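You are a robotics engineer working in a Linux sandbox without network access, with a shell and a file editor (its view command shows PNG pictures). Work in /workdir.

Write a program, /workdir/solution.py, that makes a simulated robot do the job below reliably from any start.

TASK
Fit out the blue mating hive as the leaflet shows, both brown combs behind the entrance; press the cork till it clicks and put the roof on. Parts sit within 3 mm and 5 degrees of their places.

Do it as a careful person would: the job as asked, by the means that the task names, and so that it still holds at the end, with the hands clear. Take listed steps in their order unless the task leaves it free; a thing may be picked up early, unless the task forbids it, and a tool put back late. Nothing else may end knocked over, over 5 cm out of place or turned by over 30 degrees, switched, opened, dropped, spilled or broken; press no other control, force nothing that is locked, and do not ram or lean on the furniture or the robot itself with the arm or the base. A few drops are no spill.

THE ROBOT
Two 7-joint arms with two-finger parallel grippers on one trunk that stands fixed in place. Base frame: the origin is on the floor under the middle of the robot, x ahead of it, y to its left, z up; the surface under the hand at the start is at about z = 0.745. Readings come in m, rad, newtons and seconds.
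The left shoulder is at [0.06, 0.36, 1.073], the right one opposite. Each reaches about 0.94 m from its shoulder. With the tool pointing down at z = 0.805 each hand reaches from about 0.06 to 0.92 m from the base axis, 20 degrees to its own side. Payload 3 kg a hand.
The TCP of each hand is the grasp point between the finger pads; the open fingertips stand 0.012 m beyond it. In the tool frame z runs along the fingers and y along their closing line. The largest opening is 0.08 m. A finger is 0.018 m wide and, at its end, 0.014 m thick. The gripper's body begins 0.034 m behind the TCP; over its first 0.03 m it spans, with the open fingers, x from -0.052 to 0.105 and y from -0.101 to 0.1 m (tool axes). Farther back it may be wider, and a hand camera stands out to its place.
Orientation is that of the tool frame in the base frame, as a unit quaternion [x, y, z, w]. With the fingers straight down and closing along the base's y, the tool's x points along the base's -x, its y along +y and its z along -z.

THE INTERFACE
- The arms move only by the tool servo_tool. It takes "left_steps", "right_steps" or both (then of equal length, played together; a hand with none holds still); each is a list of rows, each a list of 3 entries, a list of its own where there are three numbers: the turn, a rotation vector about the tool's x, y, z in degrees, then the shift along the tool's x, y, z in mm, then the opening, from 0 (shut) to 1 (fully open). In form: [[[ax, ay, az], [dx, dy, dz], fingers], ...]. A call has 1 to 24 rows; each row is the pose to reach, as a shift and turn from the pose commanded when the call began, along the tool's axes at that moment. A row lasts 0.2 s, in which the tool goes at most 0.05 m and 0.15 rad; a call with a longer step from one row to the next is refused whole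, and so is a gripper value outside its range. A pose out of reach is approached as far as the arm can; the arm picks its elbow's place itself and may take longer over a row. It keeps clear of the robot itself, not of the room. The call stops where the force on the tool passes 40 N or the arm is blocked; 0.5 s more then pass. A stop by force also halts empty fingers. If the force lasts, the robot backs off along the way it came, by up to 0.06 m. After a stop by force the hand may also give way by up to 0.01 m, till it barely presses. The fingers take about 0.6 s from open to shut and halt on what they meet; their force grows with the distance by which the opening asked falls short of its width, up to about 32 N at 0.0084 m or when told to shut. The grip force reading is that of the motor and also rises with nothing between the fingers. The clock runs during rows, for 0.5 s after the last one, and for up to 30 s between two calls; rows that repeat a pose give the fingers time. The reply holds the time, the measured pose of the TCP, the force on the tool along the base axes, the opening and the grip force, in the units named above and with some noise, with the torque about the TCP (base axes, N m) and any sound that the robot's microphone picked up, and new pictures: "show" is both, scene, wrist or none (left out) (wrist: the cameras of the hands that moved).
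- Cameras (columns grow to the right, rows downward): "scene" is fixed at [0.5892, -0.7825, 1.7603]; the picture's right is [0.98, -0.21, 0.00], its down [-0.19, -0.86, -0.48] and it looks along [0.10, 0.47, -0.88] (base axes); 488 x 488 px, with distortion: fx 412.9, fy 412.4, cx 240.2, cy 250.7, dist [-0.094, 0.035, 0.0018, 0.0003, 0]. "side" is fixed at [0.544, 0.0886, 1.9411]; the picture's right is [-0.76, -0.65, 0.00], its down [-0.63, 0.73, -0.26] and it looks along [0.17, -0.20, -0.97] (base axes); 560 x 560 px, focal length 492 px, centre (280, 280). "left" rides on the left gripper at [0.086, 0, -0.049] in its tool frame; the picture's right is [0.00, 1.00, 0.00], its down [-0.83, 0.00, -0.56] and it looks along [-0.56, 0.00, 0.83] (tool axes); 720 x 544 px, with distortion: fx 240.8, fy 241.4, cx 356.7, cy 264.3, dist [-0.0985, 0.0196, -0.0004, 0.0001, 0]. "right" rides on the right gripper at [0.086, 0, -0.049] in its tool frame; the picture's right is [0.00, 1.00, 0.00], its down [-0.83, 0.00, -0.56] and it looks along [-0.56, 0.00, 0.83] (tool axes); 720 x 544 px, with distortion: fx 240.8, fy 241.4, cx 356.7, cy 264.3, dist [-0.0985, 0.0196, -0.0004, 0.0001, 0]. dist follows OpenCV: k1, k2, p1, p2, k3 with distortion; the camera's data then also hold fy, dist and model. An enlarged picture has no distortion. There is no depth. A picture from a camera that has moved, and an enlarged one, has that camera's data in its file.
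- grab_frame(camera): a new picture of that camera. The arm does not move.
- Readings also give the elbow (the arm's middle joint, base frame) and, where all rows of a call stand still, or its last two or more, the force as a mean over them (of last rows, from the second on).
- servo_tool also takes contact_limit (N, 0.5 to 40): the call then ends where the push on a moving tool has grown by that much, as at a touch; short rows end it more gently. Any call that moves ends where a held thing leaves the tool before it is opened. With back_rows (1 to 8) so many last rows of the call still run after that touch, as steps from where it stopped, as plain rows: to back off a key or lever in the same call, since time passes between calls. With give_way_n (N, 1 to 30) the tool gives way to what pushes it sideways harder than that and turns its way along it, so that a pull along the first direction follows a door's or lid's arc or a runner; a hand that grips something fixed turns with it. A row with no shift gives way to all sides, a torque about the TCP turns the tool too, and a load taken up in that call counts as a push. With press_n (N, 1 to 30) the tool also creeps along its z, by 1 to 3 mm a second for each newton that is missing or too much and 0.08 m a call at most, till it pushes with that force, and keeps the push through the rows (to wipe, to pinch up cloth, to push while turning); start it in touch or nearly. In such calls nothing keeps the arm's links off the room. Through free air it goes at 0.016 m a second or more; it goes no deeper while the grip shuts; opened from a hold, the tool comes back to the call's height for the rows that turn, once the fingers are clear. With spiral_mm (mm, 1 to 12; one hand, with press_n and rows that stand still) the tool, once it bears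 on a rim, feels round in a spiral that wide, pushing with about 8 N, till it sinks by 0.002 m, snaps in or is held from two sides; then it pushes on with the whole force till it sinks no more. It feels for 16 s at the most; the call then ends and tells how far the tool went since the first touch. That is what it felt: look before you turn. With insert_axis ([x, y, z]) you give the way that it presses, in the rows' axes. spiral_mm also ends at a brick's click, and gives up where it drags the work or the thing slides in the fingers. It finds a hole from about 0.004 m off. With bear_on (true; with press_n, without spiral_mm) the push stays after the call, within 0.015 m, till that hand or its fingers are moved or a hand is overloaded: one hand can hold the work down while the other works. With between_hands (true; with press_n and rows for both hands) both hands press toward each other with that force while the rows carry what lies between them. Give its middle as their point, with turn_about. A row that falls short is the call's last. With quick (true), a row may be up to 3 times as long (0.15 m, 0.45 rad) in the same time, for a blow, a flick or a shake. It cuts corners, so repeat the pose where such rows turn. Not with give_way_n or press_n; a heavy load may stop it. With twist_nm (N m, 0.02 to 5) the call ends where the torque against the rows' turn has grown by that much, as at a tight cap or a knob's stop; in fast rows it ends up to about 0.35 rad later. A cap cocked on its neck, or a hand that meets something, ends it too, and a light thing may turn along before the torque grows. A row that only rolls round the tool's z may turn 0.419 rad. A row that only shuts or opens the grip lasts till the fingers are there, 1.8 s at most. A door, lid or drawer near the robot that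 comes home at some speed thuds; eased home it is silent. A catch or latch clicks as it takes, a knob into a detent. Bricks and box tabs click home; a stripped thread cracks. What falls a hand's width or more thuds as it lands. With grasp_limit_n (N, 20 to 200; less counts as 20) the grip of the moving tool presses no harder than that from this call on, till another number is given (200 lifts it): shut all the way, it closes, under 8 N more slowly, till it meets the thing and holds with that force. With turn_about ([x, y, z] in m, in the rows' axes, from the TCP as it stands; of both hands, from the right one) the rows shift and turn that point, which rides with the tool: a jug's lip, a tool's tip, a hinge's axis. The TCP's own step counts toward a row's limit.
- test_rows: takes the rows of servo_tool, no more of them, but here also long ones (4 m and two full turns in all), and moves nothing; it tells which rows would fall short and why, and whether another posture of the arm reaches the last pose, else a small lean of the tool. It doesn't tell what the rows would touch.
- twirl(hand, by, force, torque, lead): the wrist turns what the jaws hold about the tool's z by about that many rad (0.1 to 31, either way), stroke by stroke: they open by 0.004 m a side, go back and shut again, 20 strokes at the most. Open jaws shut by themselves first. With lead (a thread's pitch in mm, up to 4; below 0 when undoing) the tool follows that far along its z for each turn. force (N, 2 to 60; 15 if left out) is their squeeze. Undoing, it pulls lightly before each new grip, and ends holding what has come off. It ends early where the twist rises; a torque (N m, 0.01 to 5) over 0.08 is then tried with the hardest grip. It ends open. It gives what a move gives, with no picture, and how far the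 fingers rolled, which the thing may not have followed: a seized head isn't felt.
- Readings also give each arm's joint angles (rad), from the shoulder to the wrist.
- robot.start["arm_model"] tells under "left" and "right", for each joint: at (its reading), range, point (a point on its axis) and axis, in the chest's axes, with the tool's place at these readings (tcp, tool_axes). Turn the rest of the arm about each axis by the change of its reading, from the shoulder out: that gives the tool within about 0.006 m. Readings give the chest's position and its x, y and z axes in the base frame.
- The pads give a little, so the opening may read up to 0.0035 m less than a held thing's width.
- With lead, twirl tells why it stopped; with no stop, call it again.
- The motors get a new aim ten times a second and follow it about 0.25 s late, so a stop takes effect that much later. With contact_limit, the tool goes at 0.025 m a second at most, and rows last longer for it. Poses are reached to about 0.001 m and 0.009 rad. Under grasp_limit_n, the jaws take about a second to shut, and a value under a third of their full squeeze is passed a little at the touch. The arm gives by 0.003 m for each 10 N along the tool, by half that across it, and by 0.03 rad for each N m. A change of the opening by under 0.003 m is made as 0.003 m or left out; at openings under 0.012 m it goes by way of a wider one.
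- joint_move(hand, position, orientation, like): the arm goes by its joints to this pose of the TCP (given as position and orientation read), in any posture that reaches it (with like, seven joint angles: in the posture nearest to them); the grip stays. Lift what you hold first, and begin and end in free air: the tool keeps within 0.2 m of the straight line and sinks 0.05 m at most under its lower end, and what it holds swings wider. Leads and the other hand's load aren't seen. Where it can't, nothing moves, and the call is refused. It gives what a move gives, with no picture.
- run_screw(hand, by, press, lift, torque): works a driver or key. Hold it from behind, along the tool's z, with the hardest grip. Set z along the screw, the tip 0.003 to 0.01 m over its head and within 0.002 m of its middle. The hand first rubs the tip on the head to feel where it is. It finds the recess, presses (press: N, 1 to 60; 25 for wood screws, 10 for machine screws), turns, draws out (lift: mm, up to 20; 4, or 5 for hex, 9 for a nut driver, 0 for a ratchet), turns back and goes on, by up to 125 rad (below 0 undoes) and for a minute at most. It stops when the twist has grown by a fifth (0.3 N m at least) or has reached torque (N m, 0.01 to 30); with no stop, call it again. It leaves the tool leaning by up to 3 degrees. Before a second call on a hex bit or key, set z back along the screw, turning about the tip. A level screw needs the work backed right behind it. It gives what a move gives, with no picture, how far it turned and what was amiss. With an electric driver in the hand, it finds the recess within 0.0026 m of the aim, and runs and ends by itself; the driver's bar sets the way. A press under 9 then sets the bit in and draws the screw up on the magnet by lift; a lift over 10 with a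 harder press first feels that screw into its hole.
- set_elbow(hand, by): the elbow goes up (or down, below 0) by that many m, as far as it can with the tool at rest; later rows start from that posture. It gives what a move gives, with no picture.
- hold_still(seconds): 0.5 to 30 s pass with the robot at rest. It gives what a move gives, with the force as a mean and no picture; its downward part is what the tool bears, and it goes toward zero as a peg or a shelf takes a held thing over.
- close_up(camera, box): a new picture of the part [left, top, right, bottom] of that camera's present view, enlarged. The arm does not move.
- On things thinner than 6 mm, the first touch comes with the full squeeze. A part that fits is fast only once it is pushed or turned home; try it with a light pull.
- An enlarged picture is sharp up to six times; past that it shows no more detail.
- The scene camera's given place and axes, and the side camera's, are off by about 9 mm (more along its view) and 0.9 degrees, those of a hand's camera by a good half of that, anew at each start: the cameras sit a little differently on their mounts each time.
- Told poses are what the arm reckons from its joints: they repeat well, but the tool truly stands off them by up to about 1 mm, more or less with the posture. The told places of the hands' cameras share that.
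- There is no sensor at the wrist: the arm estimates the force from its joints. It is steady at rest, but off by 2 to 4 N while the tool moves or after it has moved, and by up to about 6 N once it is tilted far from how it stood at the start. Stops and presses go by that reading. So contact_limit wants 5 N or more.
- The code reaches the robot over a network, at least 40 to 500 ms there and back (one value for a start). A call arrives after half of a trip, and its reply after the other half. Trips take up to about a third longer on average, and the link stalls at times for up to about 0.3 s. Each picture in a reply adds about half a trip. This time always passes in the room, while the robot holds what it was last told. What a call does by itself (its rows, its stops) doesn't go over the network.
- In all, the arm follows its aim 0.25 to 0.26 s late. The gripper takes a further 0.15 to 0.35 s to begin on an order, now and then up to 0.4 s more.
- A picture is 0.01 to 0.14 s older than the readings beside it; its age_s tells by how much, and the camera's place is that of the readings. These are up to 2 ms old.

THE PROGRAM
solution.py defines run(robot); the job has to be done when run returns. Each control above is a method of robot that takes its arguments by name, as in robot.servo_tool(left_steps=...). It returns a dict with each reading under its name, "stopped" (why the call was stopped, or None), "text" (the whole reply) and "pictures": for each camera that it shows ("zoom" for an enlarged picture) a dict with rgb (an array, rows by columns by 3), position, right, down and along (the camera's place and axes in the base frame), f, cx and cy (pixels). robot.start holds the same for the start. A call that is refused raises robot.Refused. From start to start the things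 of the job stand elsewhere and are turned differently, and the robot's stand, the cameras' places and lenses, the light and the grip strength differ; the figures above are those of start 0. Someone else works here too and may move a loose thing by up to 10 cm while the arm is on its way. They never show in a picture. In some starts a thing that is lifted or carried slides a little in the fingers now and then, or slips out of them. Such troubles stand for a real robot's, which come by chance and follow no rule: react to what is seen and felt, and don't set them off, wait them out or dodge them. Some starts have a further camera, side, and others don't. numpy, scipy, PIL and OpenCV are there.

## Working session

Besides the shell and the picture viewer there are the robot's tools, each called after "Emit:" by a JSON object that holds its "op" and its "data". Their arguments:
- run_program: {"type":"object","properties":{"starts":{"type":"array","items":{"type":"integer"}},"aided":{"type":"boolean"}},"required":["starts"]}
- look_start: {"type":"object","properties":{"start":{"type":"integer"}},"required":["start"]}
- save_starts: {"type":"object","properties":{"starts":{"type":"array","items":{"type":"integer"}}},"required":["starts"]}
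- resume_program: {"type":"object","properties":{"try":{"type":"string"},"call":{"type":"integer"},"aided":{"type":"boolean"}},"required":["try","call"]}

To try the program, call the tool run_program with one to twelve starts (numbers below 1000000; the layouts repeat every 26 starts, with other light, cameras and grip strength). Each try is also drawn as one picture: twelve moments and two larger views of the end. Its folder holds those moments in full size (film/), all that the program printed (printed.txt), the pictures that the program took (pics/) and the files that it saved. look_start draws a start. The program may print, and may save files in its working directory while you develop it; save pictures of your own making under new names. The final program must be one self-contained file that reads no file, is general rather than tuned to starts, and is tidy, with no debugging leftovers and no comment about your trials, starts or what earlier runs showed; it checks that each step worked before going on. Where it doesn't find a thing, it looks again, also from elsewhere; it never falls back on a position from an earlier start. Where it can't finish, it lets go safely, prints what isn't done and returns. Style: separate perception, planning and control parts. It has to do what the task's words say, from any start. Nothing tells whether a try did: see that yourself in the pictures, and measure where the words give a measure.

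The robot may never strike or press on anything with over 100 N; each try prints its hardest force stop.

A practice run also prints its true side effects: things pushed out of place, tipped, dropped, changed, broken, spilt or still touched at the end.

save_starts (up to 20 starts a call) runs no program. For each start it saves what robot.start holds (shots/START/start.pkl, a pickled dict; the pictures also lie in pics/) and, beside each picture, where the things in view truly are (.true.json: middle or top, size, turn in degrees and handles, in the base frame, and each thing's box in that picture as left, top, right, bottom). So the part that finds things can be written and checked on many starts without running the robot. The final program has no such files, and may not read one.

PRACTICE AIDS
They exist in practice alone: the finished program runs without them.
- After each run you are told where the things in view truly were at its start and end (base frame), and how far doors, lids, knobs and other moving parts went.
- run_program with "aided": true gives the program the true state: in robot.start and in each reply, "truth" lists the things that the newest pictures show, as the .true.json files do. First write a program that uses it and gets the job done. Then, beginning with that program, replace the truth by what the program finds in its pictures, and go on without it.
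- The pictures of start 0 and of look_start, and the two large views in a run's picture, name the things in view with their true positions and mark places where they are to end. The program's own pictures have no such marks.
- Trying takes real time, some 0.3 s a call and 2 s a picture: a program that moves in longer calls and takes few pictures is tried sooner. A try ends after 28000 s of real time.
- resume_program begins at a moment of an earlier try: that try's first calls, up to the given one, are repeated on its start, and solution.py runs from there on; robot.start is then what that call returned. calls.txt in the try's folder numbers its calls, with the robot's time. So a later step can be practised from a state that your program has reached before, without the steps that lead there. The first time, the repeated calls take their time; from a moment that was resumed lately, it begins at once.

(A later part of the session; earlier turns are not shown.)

```bash
cd /workdir; cat t_log.py t_all.py mkres.py build.py ed.py pr.sh; cat dev.py; cat t8.py; ls runs; ls start0/pics
```

```text
# ---- development tail: logs fits and saves overlays
import pickle,time,os,traceback
from PIL import Image
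np.set_printoptions(suppress=True,linewidth=170,precision=2)
_T0=time.time();_N=[0];_LOG=[];_JOB=[None];_TRUTH={}
_NAMES={'hive':'mating hive body','frame board':'frame board','roof board':'hive roof board','feeder':'hive feeder','fondant':'bee fondant','excluder':'queen excluder','gate':'entrance gate','inner cover':'inner cover','cell holder':'queen cell holder','cork':'feed hole cork','roof':'hive roof','brown':'brown comb frame','yellow':'yellow foundation frame'}
def _p(*a): print(f'[{_N[0]} {time.time()-_T0:.0f}s]',*a,flush=True)
def _d(a,b,frame=None):
    R=np.eye(3) if frame is None else frame[:3,:3]
    return f'{((a[:3,3]-b[:3,3])@R*1000).round(1)} {(rotvec(a[:3,:3]@b[:3,:3].T)@R/DEG).round(1)}'
def _tr(name,T):
    r=_TRUTH.get(_NAMES[name if name in _NAMES else name.split()[0]])
    if not r: return ''
    m=apply(T,KINDS[name].solid.centre);t=min(r,key=lambda t:norm(m-t['centre']))
    return f" true{((m-t['centre'])*1000).round(1)} tilt {tilt_of(T)/DEG:.0f}/{t['tilt']}"
def _draw(tag,views,bodies,others):
    for k,view in enumerate(views):
        im=view.rgb.copy();n=0
        for b in bodies:
            s=outline(b,view,[o for o in list(bodies)+list(others) if o is not b and o.name!=b.name],700)
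            if not len(s.local): continue
            px=view.project(apply(b.pose,s.local));off,w=find_edges(view,px,s,3);n+=len(px)
            for p,o,ww in zip(px,off,w):
                cv2.circle(im,tuple(int(round(a*16)) for a in (p-0.5)),14,(0,255,0) if abs(o)<1.5 and ww>0.3 else (255,0,255),-1,cv2.LINE_AA,4)
        if n or len(views)<3: Image.fromarray(im).save(f'o{view.number:03d}_{tag.replace(" ","")}.jpg',quality=85)
class _Spy:
    def __init__(s,r): s._r=r;s.start=r.start;s.Refused=r.Refused
    def __getattr__(s,n):
        f=getattr(s._r,n)
        def g(**k):
            r=f(**k);_N[0]+=1
            if r.get('truth'):
                tr=r['truth'];names={t['name'] for t in tr}
                for nm in names:_TRUTH[nm]=[t for t in tr if t['name']==nm]
            extra=[l for l in r['text'].split('\n') if 'joints allow' not in l and not l.startswith(('time_s','left_','right_','chest','Picture','picture','truth'))and l.strip()]
            if n=='servo_tool' and (r['stopped'] or extra):
                side='left' if 'left_steps' in k else 'right'
                _p('   reply',r['stopped'],' | '.join(extra)[:260],'F',np.array(r[side+'_ft_force']),'z %.1f'%(r[side+'_position'][2]*1000))
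            return r
        return g
_look=Arm.look
def _look2(self,*a,**k):
    v=_look(self,*a,**k);v.number=_N[0];w=_JOB[0].world
    _LOG.append(dict(n=_N[0],side=self.side,rgb=cv2.imencode('.png',v.rgb)[1],position=v.told[:3,3],right=v.told[:3,0],down=v.told[:3,1],along=v.told[:3,2],f=v.focal,cx=v.centre[0],cy=v.centre[1],width=self.width,mount=self.mount.error.copy(),other=[(a.tool,a.width,a.held and (a.held.name,a.held.pose)) for a in _JOB[0].mover.arms if a is not self][0],held=self.held and (self.held.name,self.held.pose),world={n:b.pose for n,b in w.bodies.items()},bases=dict(w.bases),truth=dict(_TRUTH)))
    return v
Arm.look=_look2
_fit=fit;_LAST=[None]
def fit(e,*a,**k):
    _fit(e,*a,**k)
    if _LAST[0] is None:_LAST[0]=e[0]
_follow=follow
def follow(world,name,views):
    old=world[name].pose;_LAST[0]=None;r=_follow(world,name,views);e=_LAST[0]
    _p('follow',name,r,f'{e.support:.2f}/{e.expected_worth:.0f}',_d(e.body.pose,old,old),_tr(name,e.body.pose))
    if len(views)<4:_draw('f'+name,views,[e.body],world.without(name))
    return r
_locate=locate
def locate(world,name,views):
    r=_locate(world,name,views)
    _p('locate',name,f'{r:.2f}',world.bases.get(name,''),(world[name].middle*1000).round() if r else '',f'yaw {yaw_of(world[name].pose)/DEG:.0f}' if r else '',_tr(name,world[name].pose) if r else '')
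    if r and views[0].number>25:_draw('l'+name,views,[world[name]],world.without(name))
    return r
_fit_load=fit_load
def fit_load(load,tool,views,others):
    e=_fit_load(load,tool,views,others);_p('load',load.name,f'{e.support:.2f}/{e.expected_worth:.0f}',_d(e.body.pose,load.pose,tool),_tr(load.name,e.body.pose))
    _draw('h'+load.name,views,[e.body],others);return e
_pin=pin
def pin(view,body,others):
    _LAST[0]=None;r=_pin(view,body,others);_p('pin',f'{_LAST[0].support:.2f}',(view.mount.error[:3]/MM).round(1),(view.mount.error[3:]/DEG).round(2));return r
_share=colour_share
def colour_share(body,views,others):
    r=_share(body,views,others);_p('share',body.name,f'{r:.2f}');return r
_fit_seated=fit_seated
def fit_seated(world,name,where,views):
    e=_fit_seated(world,name,where,views)
    if e:
        g=min(twins_of(name,world.goal(where)),key=lambda t:angle_between(t,e.body.pose));w,a=offset_of(name,e.body.pose,g)
        _p('SEAT',name,f'{e.support:.2f}/{e.expected_worth:.0f} off {w/MM:.1f}mm {a/DEG:.1f}deg',_d(e.body.pose,g,g),_tr(name,e.body.pose));_draw('s'+name,views,[e.body],world.without(name))
    return e
def _wrap(cls,name,before=None,after=None):
    f=getattr(cls,name)
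    def g(self,*a,**k):
        if before:_p(name,before(self,*a))
        r=f(self,*a,**k)
        if after:_p(name,'->',after(self,r,*a))
        return r
    setattr(cls,name,g)
def _leg(l):
    if l is None: return 'NONE'
    t=l.start@l.grasp.hold;e=_JOB[0].world.goal(l.where)@l.grasp.hold
    return f'{l.arm.side[0]} c={l.cost:.1f} w={l.grasp.width/MM:.0f} tcp={(l.grasp.hold[:3,3]/MM).round().astype(int).tolist()} lean={lean_of(t)/DEG:.0f} hd={heading_of(t)/DEG:.0f} to {l.where.base} lean={lean_of(e)/DEG:.0f} hd={heading_of(e)/DEG:.0f}'
_wrap(Planner,'from_table',after=lambda s,r,*a:_leg(r));_wrap(Planner,'from_hand',after=lambda s,r,*a:_leg(r))
_wrap(Scout,'calibrate',after=lambda s,r,arm:f'{arm.side} {r} {(arm.mount.error[:3]*1000).round(1)} {(arm.mount.error[3:]/DEG).round(2)}'+_tr('hive',s.world['hive'].pose))
_wrap(Hands,'grip',after=lambda s,r,arm,*a:f'width {arm.width/MM:.1f} F {arm.force}')
_wrap(Hands,'insert',after=lambda s,r,arm,where,side:f'{r} above seat {_d(arm.load.pose,s.world.goal(where),s.world.goal(where))} F {arm.force}')
_SNAPS={}
def _snap(job,name):
    w=job.world
    if name not in _SNAPS:
        st={k:v for k,v in job.mover.arms[0].robot.start.items() if k in('arm_model','chest axes','chest position')}
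        st['pictures']={a.side:{k:(v.shape if k=='rgb' else v) for k,v in a.lens.items()} for a in job.mover.arms}
        _SNAPS[name]=dict(n=_N[0],start=st,poses={n:b.pose for n,b in w.bodies.items()},bases=dict(w.bases),unsure=set(w.unsure),done=list(job.done),
          arms=[dict(error=a.mount.error.copy(),aim=a.aim,opening=a.opening,reply={k:v for k,v in a.reply.items() if k.startswith(a.side)}) for a in job.mover.arms])
        pickle.dump(_SNAPS,open('snaps.pkl','wb'))
    return '=========== '+name
_wrap(Job,'step',before=_snap)
_init=Job.__init__
def _init2(self,robot):_init(self,robot);_JOB[0]=self
Job.__init__=_init2
_run=run
def run(robot):
    try:_run(_Spy(robot))
    except Exception: print(traceback.format_exc())
    finally: pickle.dump(_LOG,open('log.pkl','wb'));_p('end')
MOST_TRIES=3
def _all(self):
    self.scout.survey()
    for name in LEAFLET:
        if self.step(name): self.done.append(name)
        elif self.loaded_arm: break
        else: self.world.unsure.discard(name)
Job.run=_all
"""python3 mkres.py RUN STEP [LAST] [more tails]: builds solution.py to resume at that step"""
import sys,glob,pickle,base64,os,json
import numpy as np
run,step=sys.argv[1:3];last=sys.argv[3] if len(sys.argv)>3 else 'roof'
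d=glob.glob(f'runs/{run}*')[0];s=pickle.load(open(d+'/snaps.pkl','rb'))[step]
def plain(x):
    if isinstance(x,dict): return {k:plain(v) for k,v in x.items()}
    if isinstance(x,(list,tuple,set)): return [plain(v) for v in x]
    if isinstance(x,np.ndarray): return x.tolist()
    if isinstance(x,np.generic): return x.item()
    return x
open('t_res.py','w').write(f'''
_S={plain(s)!r}
_N[0]=_S['n']
def _init3(self,robot):
    st=dict(_S['start'])
    for a in _S['arms']: st.update(a['reply'])
    for p in st['pictures'].values(): p['rgb']=np.zeros(p['rgb'],np.uint8)
    robot.start=st;_init2(self,robot)
    for a,b in zip(self.mover.arms,_S['arms']): a.mount.error=np.array(b['error']);a.aim=np.array(b['aim']);a.opening=b['opening']
    w=self.world;w.bodies={{n:body_of(n,np.array(T)) for n,T in _S['poses'].items()}};w.bases=dict(_S['bases']);w.unsure=set(_S['unsure']);self.done=list(_S['done'])
Job.__init__=_init3
Scout.survey=lambda self:None
_names=list(LEAFLET);_todo=_names[_names.index({step!r}):_names.index({last!r})+1]
_step=Job.step
Job.step=lambda self,name:_step(self,name) if name in _todo else True
''')
os.system('python3 build.py t_all.py t_log.py t_res.py '+' '.join(sys.argv[4:]));print('resume',os.path.basename(d),'call',s['n'])
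"""python3 build.py [tail.py ...]: joins src/*.py (and development tails) into solution.py"""
import glob,sys
parts=[open(f).read().strip('\n') for f in sorted(glob.glob('/workdir/src/*.py'))+sys.argv[1:]]
text='\n\n\n'.join(parts)+'\n';compile(text,'solution.py','exec')
open('/workdir/solution.py','w').write(text);print(text.count('\n'),'lines')
def sub(p,a,b,n=1):
    p=p if '/' in p or p.startswith(('t_','dev')) else __import__('glob').glob(f'/workdir/src/{p}_*.py')[0]
    s=open(p).read();assert s.count(a)>=1,(p,a);open(p,'w').write(s.replace(a,b) if n==0 else s.replace(a,b,n))
def cut(p,a,b,new):
    p=p if '/' in p or p.startswith(('t_','dev')) else __import__('glob').glob(f'/workdir/src/{p}_*.py')[0]
    s=open(p).read();i=s.index(a);j=s.index(b,i+1) if b else len(s);open(p,'w').write(s[:i]+new+s[j:])
#!/bin/bash
# pr.sh RUN [from] [count]
sed -E "s/stopped in row ([0-9]+) \((left|right) hand\): the force on the tool changed by as much as was asked; the commanded pose now lies on the row.s line, as far along as the tool got/touch@\1/g" runs/$1*/printed.txt | tail -n +${2:-1} | head -${3:-400} | cut -c1-${4:-190}
"""development helpers: load the source parts, draw overlays, fit shape parameters"""
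import glob,json,os,pickle,sys,time
from PIL import Image, ImageDraw
from tools_mont import mont
for _f in sorted(glob.glob('/workdir/src/*.py')): exec(compile(open(_f).read(),_f,'exec'))
from base import load
np.set_printoptions(suppress=True,linewidth=170,precision=3)
TOLD=pose(np.array([[0,1,0],[-0.8275,0,-0.5614],[-0.5614,0,0.8275]]).T,(0.08635,0,-0.0484))
def picview(path,mount,opening=0.08):
    v=View(load(path),mount)
    v.tool=v.told@inverse(TOLD)
    if opening is not None: v.robot_parts=[Body('gripper',gripper_solid(opening),v.tool)]
    return v
def draw(view,bodies,others=(),scale=1,edges=True,crop=False):
    im=cv2.resize(view.rgb,None,fx=scale,fy=scale,interpolation=cv2.INTER_CUBIC).copy();allp=[]
    for b in bodies:
        s=outline(b,view,[o for o in list(bodies)+list(others) if o is not b and o.name!=b.name],1500)
        if not len(s.local): continue
        px=view.project(apply(b.pose,s.local));allp.append(px)
        off,w=find_edges(view,px,s,3)
        for p,o,ww in zip(px,off,w):
            c=(0,255,0) if abs(o)<1.3 and ww>0.3 else (255,0,255)
            cv2.circle(im,tuple(int(round(a*16)) for a in (p*scale-0.5)),12,c,-1,cv2.LINE_AA,4)
    if crop and allp:
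        a=np.vstack(allp)*scale;lo=np.maximum(a.min(0)-20,0).astype(int);hi=(a.max(0)+20).astype(int);im=im[lo[1]:hi[1],lo[0]:hi[0]]
    return im
def show(T): return f'{(T[:3,3]*1000).round(1)} yaw {yaw_of(T)/DEG:.2f} tilt {tilt_of(T)/DEG:.2f}'
def showm(m): return f'{(m.error[:3]*1000).round(2)} {(m.error[3:]/DEG).round(3)}'
NAMES={'hive':'mating hive body','frame board':'frame board','roof board':'hive roof board','feeder':'hive feeder','fondant':'bee fondant','excluder':'queen excluder','gate':'entrance gate','inner cover':'inner cover','cell holder':'queen cell holder','cork':'feed hole cork','roof':'hive roof','brown':'brown comb frame','yellow':'yellow foundation frame'}
from tools_truth import truth
EXTRA={(1,'roof board'):(.773,.157,-73),(1,'frame board'):(.73,-.545,-90),(2,'roof board'):(.805,.155,-82),(4,'roof board'):(.772,.133,-85),(8,'roof board'):(.85,.27,-90),(8,'frame board'):(.78,-.445,-90),(9,'roof board'):(.791,.234,-87),(9,'frame board'):(.735,-.433,-87),(10,'frame board'):(.78,-.445,-90),(3,'frame board'):(.735,-.499,-91),(4,'frame board'):(.73,-.545,-90)}
def true_of(s,name):
    r=[t for t in truth(s) if t['name']==NAMES[name if name in NAMES else name.split()[0]]]
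    if not r: x,y,a=EXTRA[s,name];r=[dict(centre=[x,y,.79 if name=='frame board' else .751],yaw=a,tilt=0)]
    return r
def miss(s,name,T):
    m=apply(T,KINDS[name].solid.centre);t=min(true_of(s,name),key=lambda t:norm(m-t['centre']))
    per=360/KINDS[name].spins;dy=(np.arctan2(T[1,0],T[0,0])/DEG-t['yaw']+per/2)%per-per/2
    return (m-t['centre'])*1000,dy,tilt_of(T)/DEG-t['tilt']
def sm(s,name,T):
    d,y,t=miss(s,name,T);return f'({d[0]:.1f},{d[1]:.1f},{d[2]:.1f}|{y:.0f},{t:.0f})'
def survey_log(s):
    log=pickle.load(open(glob.glob(f'runs/00[89]_start{s}/log.pkl')[0],'rb'));ms={h:Mount((4*MM,4*MM,8*MM),.6*DEG) for h in('left','right')};V=[]
    for l in log:
        v=View(l,ms[l['side']]);v.robot_parts=[Body('gripper',gripper_solid(.08),v.told@inverse(CAMERA_ON_TOOL))];V.append(v)
    return V,ms
SS=(0,1,2,3,4,5,7,8,9,10)
def calibrated(s,cache={}):
    V,ms=survey_log(s);f=f'v/cal{s}.pkl'
    if not os.path.exists(f):
        t=true_of(s,'hive')[0];res={}
        for side,idx in(('right',(2,3,4)),('left',(7,8,9))):
            e=Estimate(body_of('hive',upright(*t['centre'][:2],TABLE,t['yaw']*DEG)@at_mm(0,12.5,0)),doubt(15,.05,.02,5))
            for _ in range(3): fit([e],[V[i] for i in idx],(),(12,8,5,3,2,1.2,.7,.6),[ms[side]],200)
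            res[side]=ms[side].error
        pickle.dump((res,e.body.pose),open(f,'wb'))
    res,T=pickle.load(open(f,'rb'))
    for k in ms: ms[k].error=res[k]
    return V,ms,body_of('hive',T)
def upright_truth(s,name):
    return [upright(*t['centre'],t['yaw']*DEG)@shift(*-KINDS[name].solid.centre) for t in true_of(s,name) if t['tilt']<5]
def known(s):
    return {n:body_of(n,T) for n,T in pickle.load(open(f'v/w{s}.pkl','rb')).items()}

def at_mm(x,y,z): return shift(x*MM,y*MM,z*MM)
class FakeRobot:
    def __init__(s,n): s.start=pickle.load(open(f'shots/{n}/start.pkl','rb'))
def fake_arms(n):
    r=FakeRobot(n);return [Arm(r,h) for h in('left','right')]
def showleg(l):
    if l is None: return 'NONE'
    t=l.start@l.grasp.hold
    return f'{l.arm.side[0]} c={l.cost:.1f} w={l.grasp.width/MM:.0f} tcp={(l.grasp.hold[:3,3]/MM).round().astype(int).tolist()} lean={lean_of(t)/DEG:.0f} hd={heading_of(t)/DEG:.0f} -> {l.where.base}'
def why(arm,name,at,relief,drop):
    G=grasps_of(KINDS[name]);tw=twins_of(name,at);T=(tw[:,None]@np.array([g.hold for g in G])).reshape(-1,4,4);G=G*len(tw)
    idx=np.flatnonzero(lean_of(T)<MOST_LEAN);rows=[]
    if not len(idx):print('no lean');return
    hi=T[idx].copy();hi[:,2,3]=CARRY_LEVEL;ok=arm.chain.reaches(T[idx]);okh=arm.chain.reaches(hi)
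    for i,a,b in zip(idx,ok,okh):
        g=G[i];f=relief.rise(T[i:i+1],finger_solid(round(g.opening/MM)).skin(3*MM),1)[0]+.5*MM;p=relief.rise(T[i:i+1],PALM.skin(11*MM),5)[0]+1.5*MM
        rows.append((max(f,p)+(not a)*.05+(not b)*.02,f'w{g.width/MM:.0f} tcp={(g.hold[:3,3]/MM).round().astype(int).tolist()} lean {lean_of(T[i])/DEG:.0f} hd {heading_of(T[i])/DEG:.0f} finger {f/MM:.1f} palm {p/MM:.1f} ik {a} {b}'))
    print(name,arm.side,len(idx),'span %.3f'%arm.chain.span(at[:3,3]));[print('    ',r[1]) for r in sorted(rows)[:3]]
def runlog(run):
    L=pickle.load(open(glob.glob(f'runs/{run}*/log.pkl')[0],'rb'));out={}
    for l in L:
        l['rgb']=cv2.imdecode(l['rgb'],cv2.IMREAD_UNCHANGED);out[l['n']]=l
    last={l['side']:l['mount'] for l in L};ms={}
    for h in last: ms[h]=Mount((4*MM,4*MM,8*MM),.6*DEG);ms[h].error=last[h].copy()
    V={}
    for n,l in out.items():
        v=View(l,ms[l['side']]);v.tool=v.told@inverse(CAMERA_ON_TOOL);v.robot_parts=[Body('gripper',gripper_solid(l['width']),v.tool)];v.number=n
        v.world=World();v.world.bodies={k:body_of(k,T) for k,T in l['world'].items()};v.world.bases=dict(l['bases'])
        v.load=l['held'] and body_of(l['held'][0],v.tool@l['held'][1]);v.side=l['side'];v.arm_tool=v.tool
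        if l.get('other'):
            t,wd,h=l['other'];v.robot_parts.append(Body('gripper',gripper_solid(wd),t))
            if h: v.load=body_of(h[0],t@h[1]);v.arm_tool=t
        if v.load: v.robot_parts.append(v.load)
        v.truth=l.get('truth');V[n]=v
    return V,ms
def fit_shape(build,params,items,mounts=(),free=None,reaches=(2,1.5,1,0.7,0.5,0.5),sd=2):
    """items: list of (Estimate, views, others); all share the solid build(**params)"""
    free=free or list(params);p0=dict(params);params=dict(params)
    for reach_mm in reaches:
        solid=build(**params);D=[]
        for k in free:
            q=dict(params);q[k]+=0.01;D.append((build(**q).points-solid.points)/0.01)
        D=np.array(D);n=len(free);size=n+6*len(items)+6*len(mounts);M=[];E=solid.points[solid.edge_ends];ab=E[:,1]-E[:,0]
        for i,(e,views,others) in enumerate(items):
            e.body.solid=solid
            for v in views:
                s=outline(e.body,v,others,600)
                if not len(s.local):continue
                reach=max(2.5,reach_mm*MM/v.pixel_size(e.body.middle));px=v.project(apply(e.body.pose,s.local))
                off,w=find_edges(v,px,s,reach)
                t=np.clip(((s.local[:,None]-E[:,0])*ab).sum(2)/(ab**2).sum(1),0,1);k=np.linalg.norm(E[:,0]+t[...,None]*ab-s.local[:,None],axis=2).argmin(1)
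                sh=t[np.arange(len(k)),k];en=solid.edge_ends[k]
                dl=D[:,en[:,0]]*(1-sh)[None,:,None]+D[:,en[:,1]]*sh[None,:,None]
                M.append((i,v,s,px+off[:,None]*s.normal,w,reach,dl))
        for it in range(5):
            N=np.zeros((size,size));g=np.zeros(size)
            for i,v,s,t,w,reach,dl in M:
                b=items[i][0].body;r,jb,jm=edge_equations(v,items[i][0],s,t);J=np.zeros((len(r),size))
                J[:,:n]=np.einsum('pnk,nk->np',dl,jb[:,:3]@b.pose[:3,:3]);J[:,n+6*i:n+6*i+6]=jb
                if v.mount in mounts: a=n+6*len(items)+6*list(mounts).index(v.mount);J[:,a:a+6]=jm
                sc=max(0.4*reach,1);W=w*s.worth/(1+(r/sc)**2)**2/(2*sc)**2;N+=J.T@(J*W[:,None]);g+=J.T@(r*W)
            N[:n,:n]+=np.eye(n)/sd**2;g[:n]+=np.array([params[k]-p0[k] for k in free])/sd**2
            for i,(e,_,_) in enumerate(items):
                bl=slice(n+6*i,n+6*i+6);ax=np.kron(np.eye(2),e.axes);S=ax@np.diag(e.doubt**-2.)@ax.T
                off=np.r_[e.body.middle-apply(e.expected,e.body.solid.centre),rotvec(e.body.pose[:3,:3]@e.expected[:3,:3].T)]
                N[bl,bl]+=S;g[bl]+=S@off
            for i,m in enumerate(mounts):
                bl=slice(n+6*len(items)+6*i,n+6*len(items)+6*i+6);N[bl,bl]+=np.diag(m.doubt**-2.);g[bl]+=m.error/m.doubt**2
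            st=-np.linalg.solve(N,g)
            for k,d in zip(free,st):params[k]+=d
            for m in M: m[2].local=m[2].local+np.einsum('pnk,p->nk',m[6],st[:n])
            for (e,_,_),c in zip(items,st[n:].reshape(-1,6)):
                mid=e.body.middle;e.body.pose=pose(rot(c[3:]),mid+c[:3])@shift(*-mid)@e.body.pose
            for m,c in zip(mounts,st[n+6*len(items):].reshape(-1,6)):m.error=m.error+c
    sds=np.sqrt(np.diag(np.linalg.inv(N)))
    print(', '.join(f'{k}={params[k]:.2f}({s:.2f})' for k,s in zip(free,sds)))
    for e,_,_ in items: e.body.solid=build(**params)
    return params
def level(T,z): return upright(T[0,3],T[1,3],z,yaw_of(T))
from dev import *
import dev
def world_of(s):
    w=World()
    for n,b in known(s).items(): w.put(n,b.pose)
    for n in list(w.bodies):
        if any(alike(n,w[n].pose,w.goal(x),8*MM) for x in w.stands(n)): w.bases[n]='frame board'
    return w
if __name__=='__main__':
  for s in map(int,sys.argv[1:]):
    w=world_of(s);arms=fake_arms(s);t=time.time()
    _tw=trouble_with;L=[]
    def tw(w,a,at): r=_tw(w,a,at);L.append(f'({at[0,3]:.2f},{at[1,3]:.2f},{yaw_of(at)/DEG:.0f}):{r:.0f}');return r
    dev.trouble_with=tw;l=plan_hive_move(w,arms,[]);dev.trouble_with=_tw
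    print(s,'HIVE',*L,showleg(l),l and show(l.where.seat),f'{time.time()-t:.0f}s')
    if l: w.put('hive',l.where.seat)
    for n,pl in LEAFLET.items():
        if n=='roof': w.put(n,moved(w[n].pose,way_into_reach(arms,w[n])[1]))
        for rep in range(3 if n in w.bodies else 0):
            t=time.time();l=Planner(w,arms,n,pl).from_table([])
            if l is None or l.where.base!=pl.base or rep or l.cost>7 or n in('gate','inner cover','roof'):
                print('  ',n,showleg(l),'' if l is None else f'endlean {lean_of(w.goal(l.where)@l.grasp.hold)/DEG:.0f} '+(show(l.where.seat) if not l.where.base else ''),f'{time.time()-t:.1f}s',flush=True)
            if l is None or l.where.base==pl.base:break
            w.put(n,w.goal(l.where))
        w.put(n,w.goal(pl));w.bases[n]=pl.base
002_start0
003_start0
004_start12
005_start12
006_start12
007_start12
008_start0
008_start1
008_start2
008_start3
008_start4
008_start5
009_start10
009_start11
009_start12
009_start6
009_start7
009_start8
009_start9
010_start12
011_start12
012_start12
000_left.json
000_left.png
000_right.json
000_right.png
000_scene.json
000_scene.png
000_side.json
000_side.png
```

```bash
cd /workdir; ls shots shots/0 shots/0/pics v | head -150 | tr '\n' ' '; cat tools_mont.py; cat tools_truth.py; ls runs/012_start12 | head -30; ls runs/008_start0
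```

```text
shots: 0 1 10 11 12 2 3 4 5 6 7 8 9  shots/0: pics start.pkl  shots/0/pics: 000_left.json 000_left.png 000_left.true.json 000_right.json 000_right.png 000_right.true.json 000_scene.json 000_scene.png 000_scene.true.json 000_side.json 000_side.png 000_side.true.json  v: a.txt b.txt cal0.pkl cal1.pkl cal10.pkl cal2.pkl cal3.pkl cal4.pkl cal5.pkl cal7.pkl cal8.pkl cal9.pkl col0.pkl col1.pkl col10.pkl col2.pkl col3.pkl col4.pkl col5.pkl col7.pkl col8.pkl col9.pkl m.png m12r.npy m2.png m3.png w0.pkl w1.pkl w10.pkl w12.pkl w2.pkl w3.pkl w4.pkl w5.pkl w7.pkl w8.pkl w9.pkl x11.png x12l.npy x12r.npy x2.png x4.png x46.png x52.png x60.png x65.png x67.png x69.png x7.png x9.png import sys
from PIL import Image, ImageDraw
def mont(paths,out,cols=3,size=None,labels=None):
    ims=[Image.open(p).convert('RGB') if isinstance(p,str) else Image.fromarray(p) for p in paths]
    if size: ims=[i.resize((size,int(i.height*size/i.width)),Image.LANCZOS) for i in ims]
    w=max(i.width for i in ims);h=max(i.height for i in ims)
    rows=(len(ims)+cols-1)//cols
    M=Image.new('RGB',(w*cols,h*rows))
    d=ImageDraw.Draw(M)
    for k,i in enumerate(ims):
        M.paste(i,((k%cols)*w,(k//cols)*h))
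        lab=labels[k] if labels else (paths[k][-40:] if isinstance(paths[k],str) else str(k))
        d.text(((k%cols)*w+3,(k//cols)*h+3),lab,fill=(255,255,0))
    M.save(out)
if __name__=='__main__':
    mont(sys.argv[4:],sys.argv[1],int(sys.argv[2]),int(sys.argv[3]) or None)
import json,glob,sys,os
def truth(s):
    th={}
    for f in glob.glob(f'shots/{s}/pics/*.true.json'):
        for t in json.load(open(f))['things']:
            th[(t['name'],tuple(t['centre']))]=t
    return list(th.values())
if __name__=='__main__':
    ss=sorted(int(x) for x in os.listdir('shots'))
    for n in ['mating hive body','hive feeder','bee fondant','entrance gate','queen cell holder','feed hole cork','queen excluder','inner cover','hive roof','hive roof board','frame board']:
        print(n)
        for s in ss:
            for t in truth(s):
                if t['name']==n: print('  ',s,t['centre'],t['yaw'],t['tilt'],t['foot_top_z'])
calls.txt
film
film.png
log.pkl
o026_ffeeder.jpg
o033_fhive.jpg
o033_hfeeder.jpg
o035_hfeeder.jpg
o041_fhive.jpg
o041_sfeeder.jpg
o043_ffondant.jpg
o049_fhive.jpg
o049_hfondant.jpg
o050_hfondant.jpg
o055_fhive.jpg
o055_sfondant.jpg
o057_fexcluder.jpg
o063_fhive.jpg
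o063_hexcluder.jpg
o064_hexcluder.jpg
o066_fhive.jpg
o066_hexcluder.jpg
o067_hexcluder.jpg
o072_fhive.jpg
o072_sexcluder.jpg
o074_fbrowncomb1.jpg
o081_fhive.jpg
o081_hbrowncomb1.jpg
o083_hbrowncomb1.jpg
o085_fhive.jpg
calls.txt
film
film.png
log.pkl
pics
printed.txt
solution.py
```

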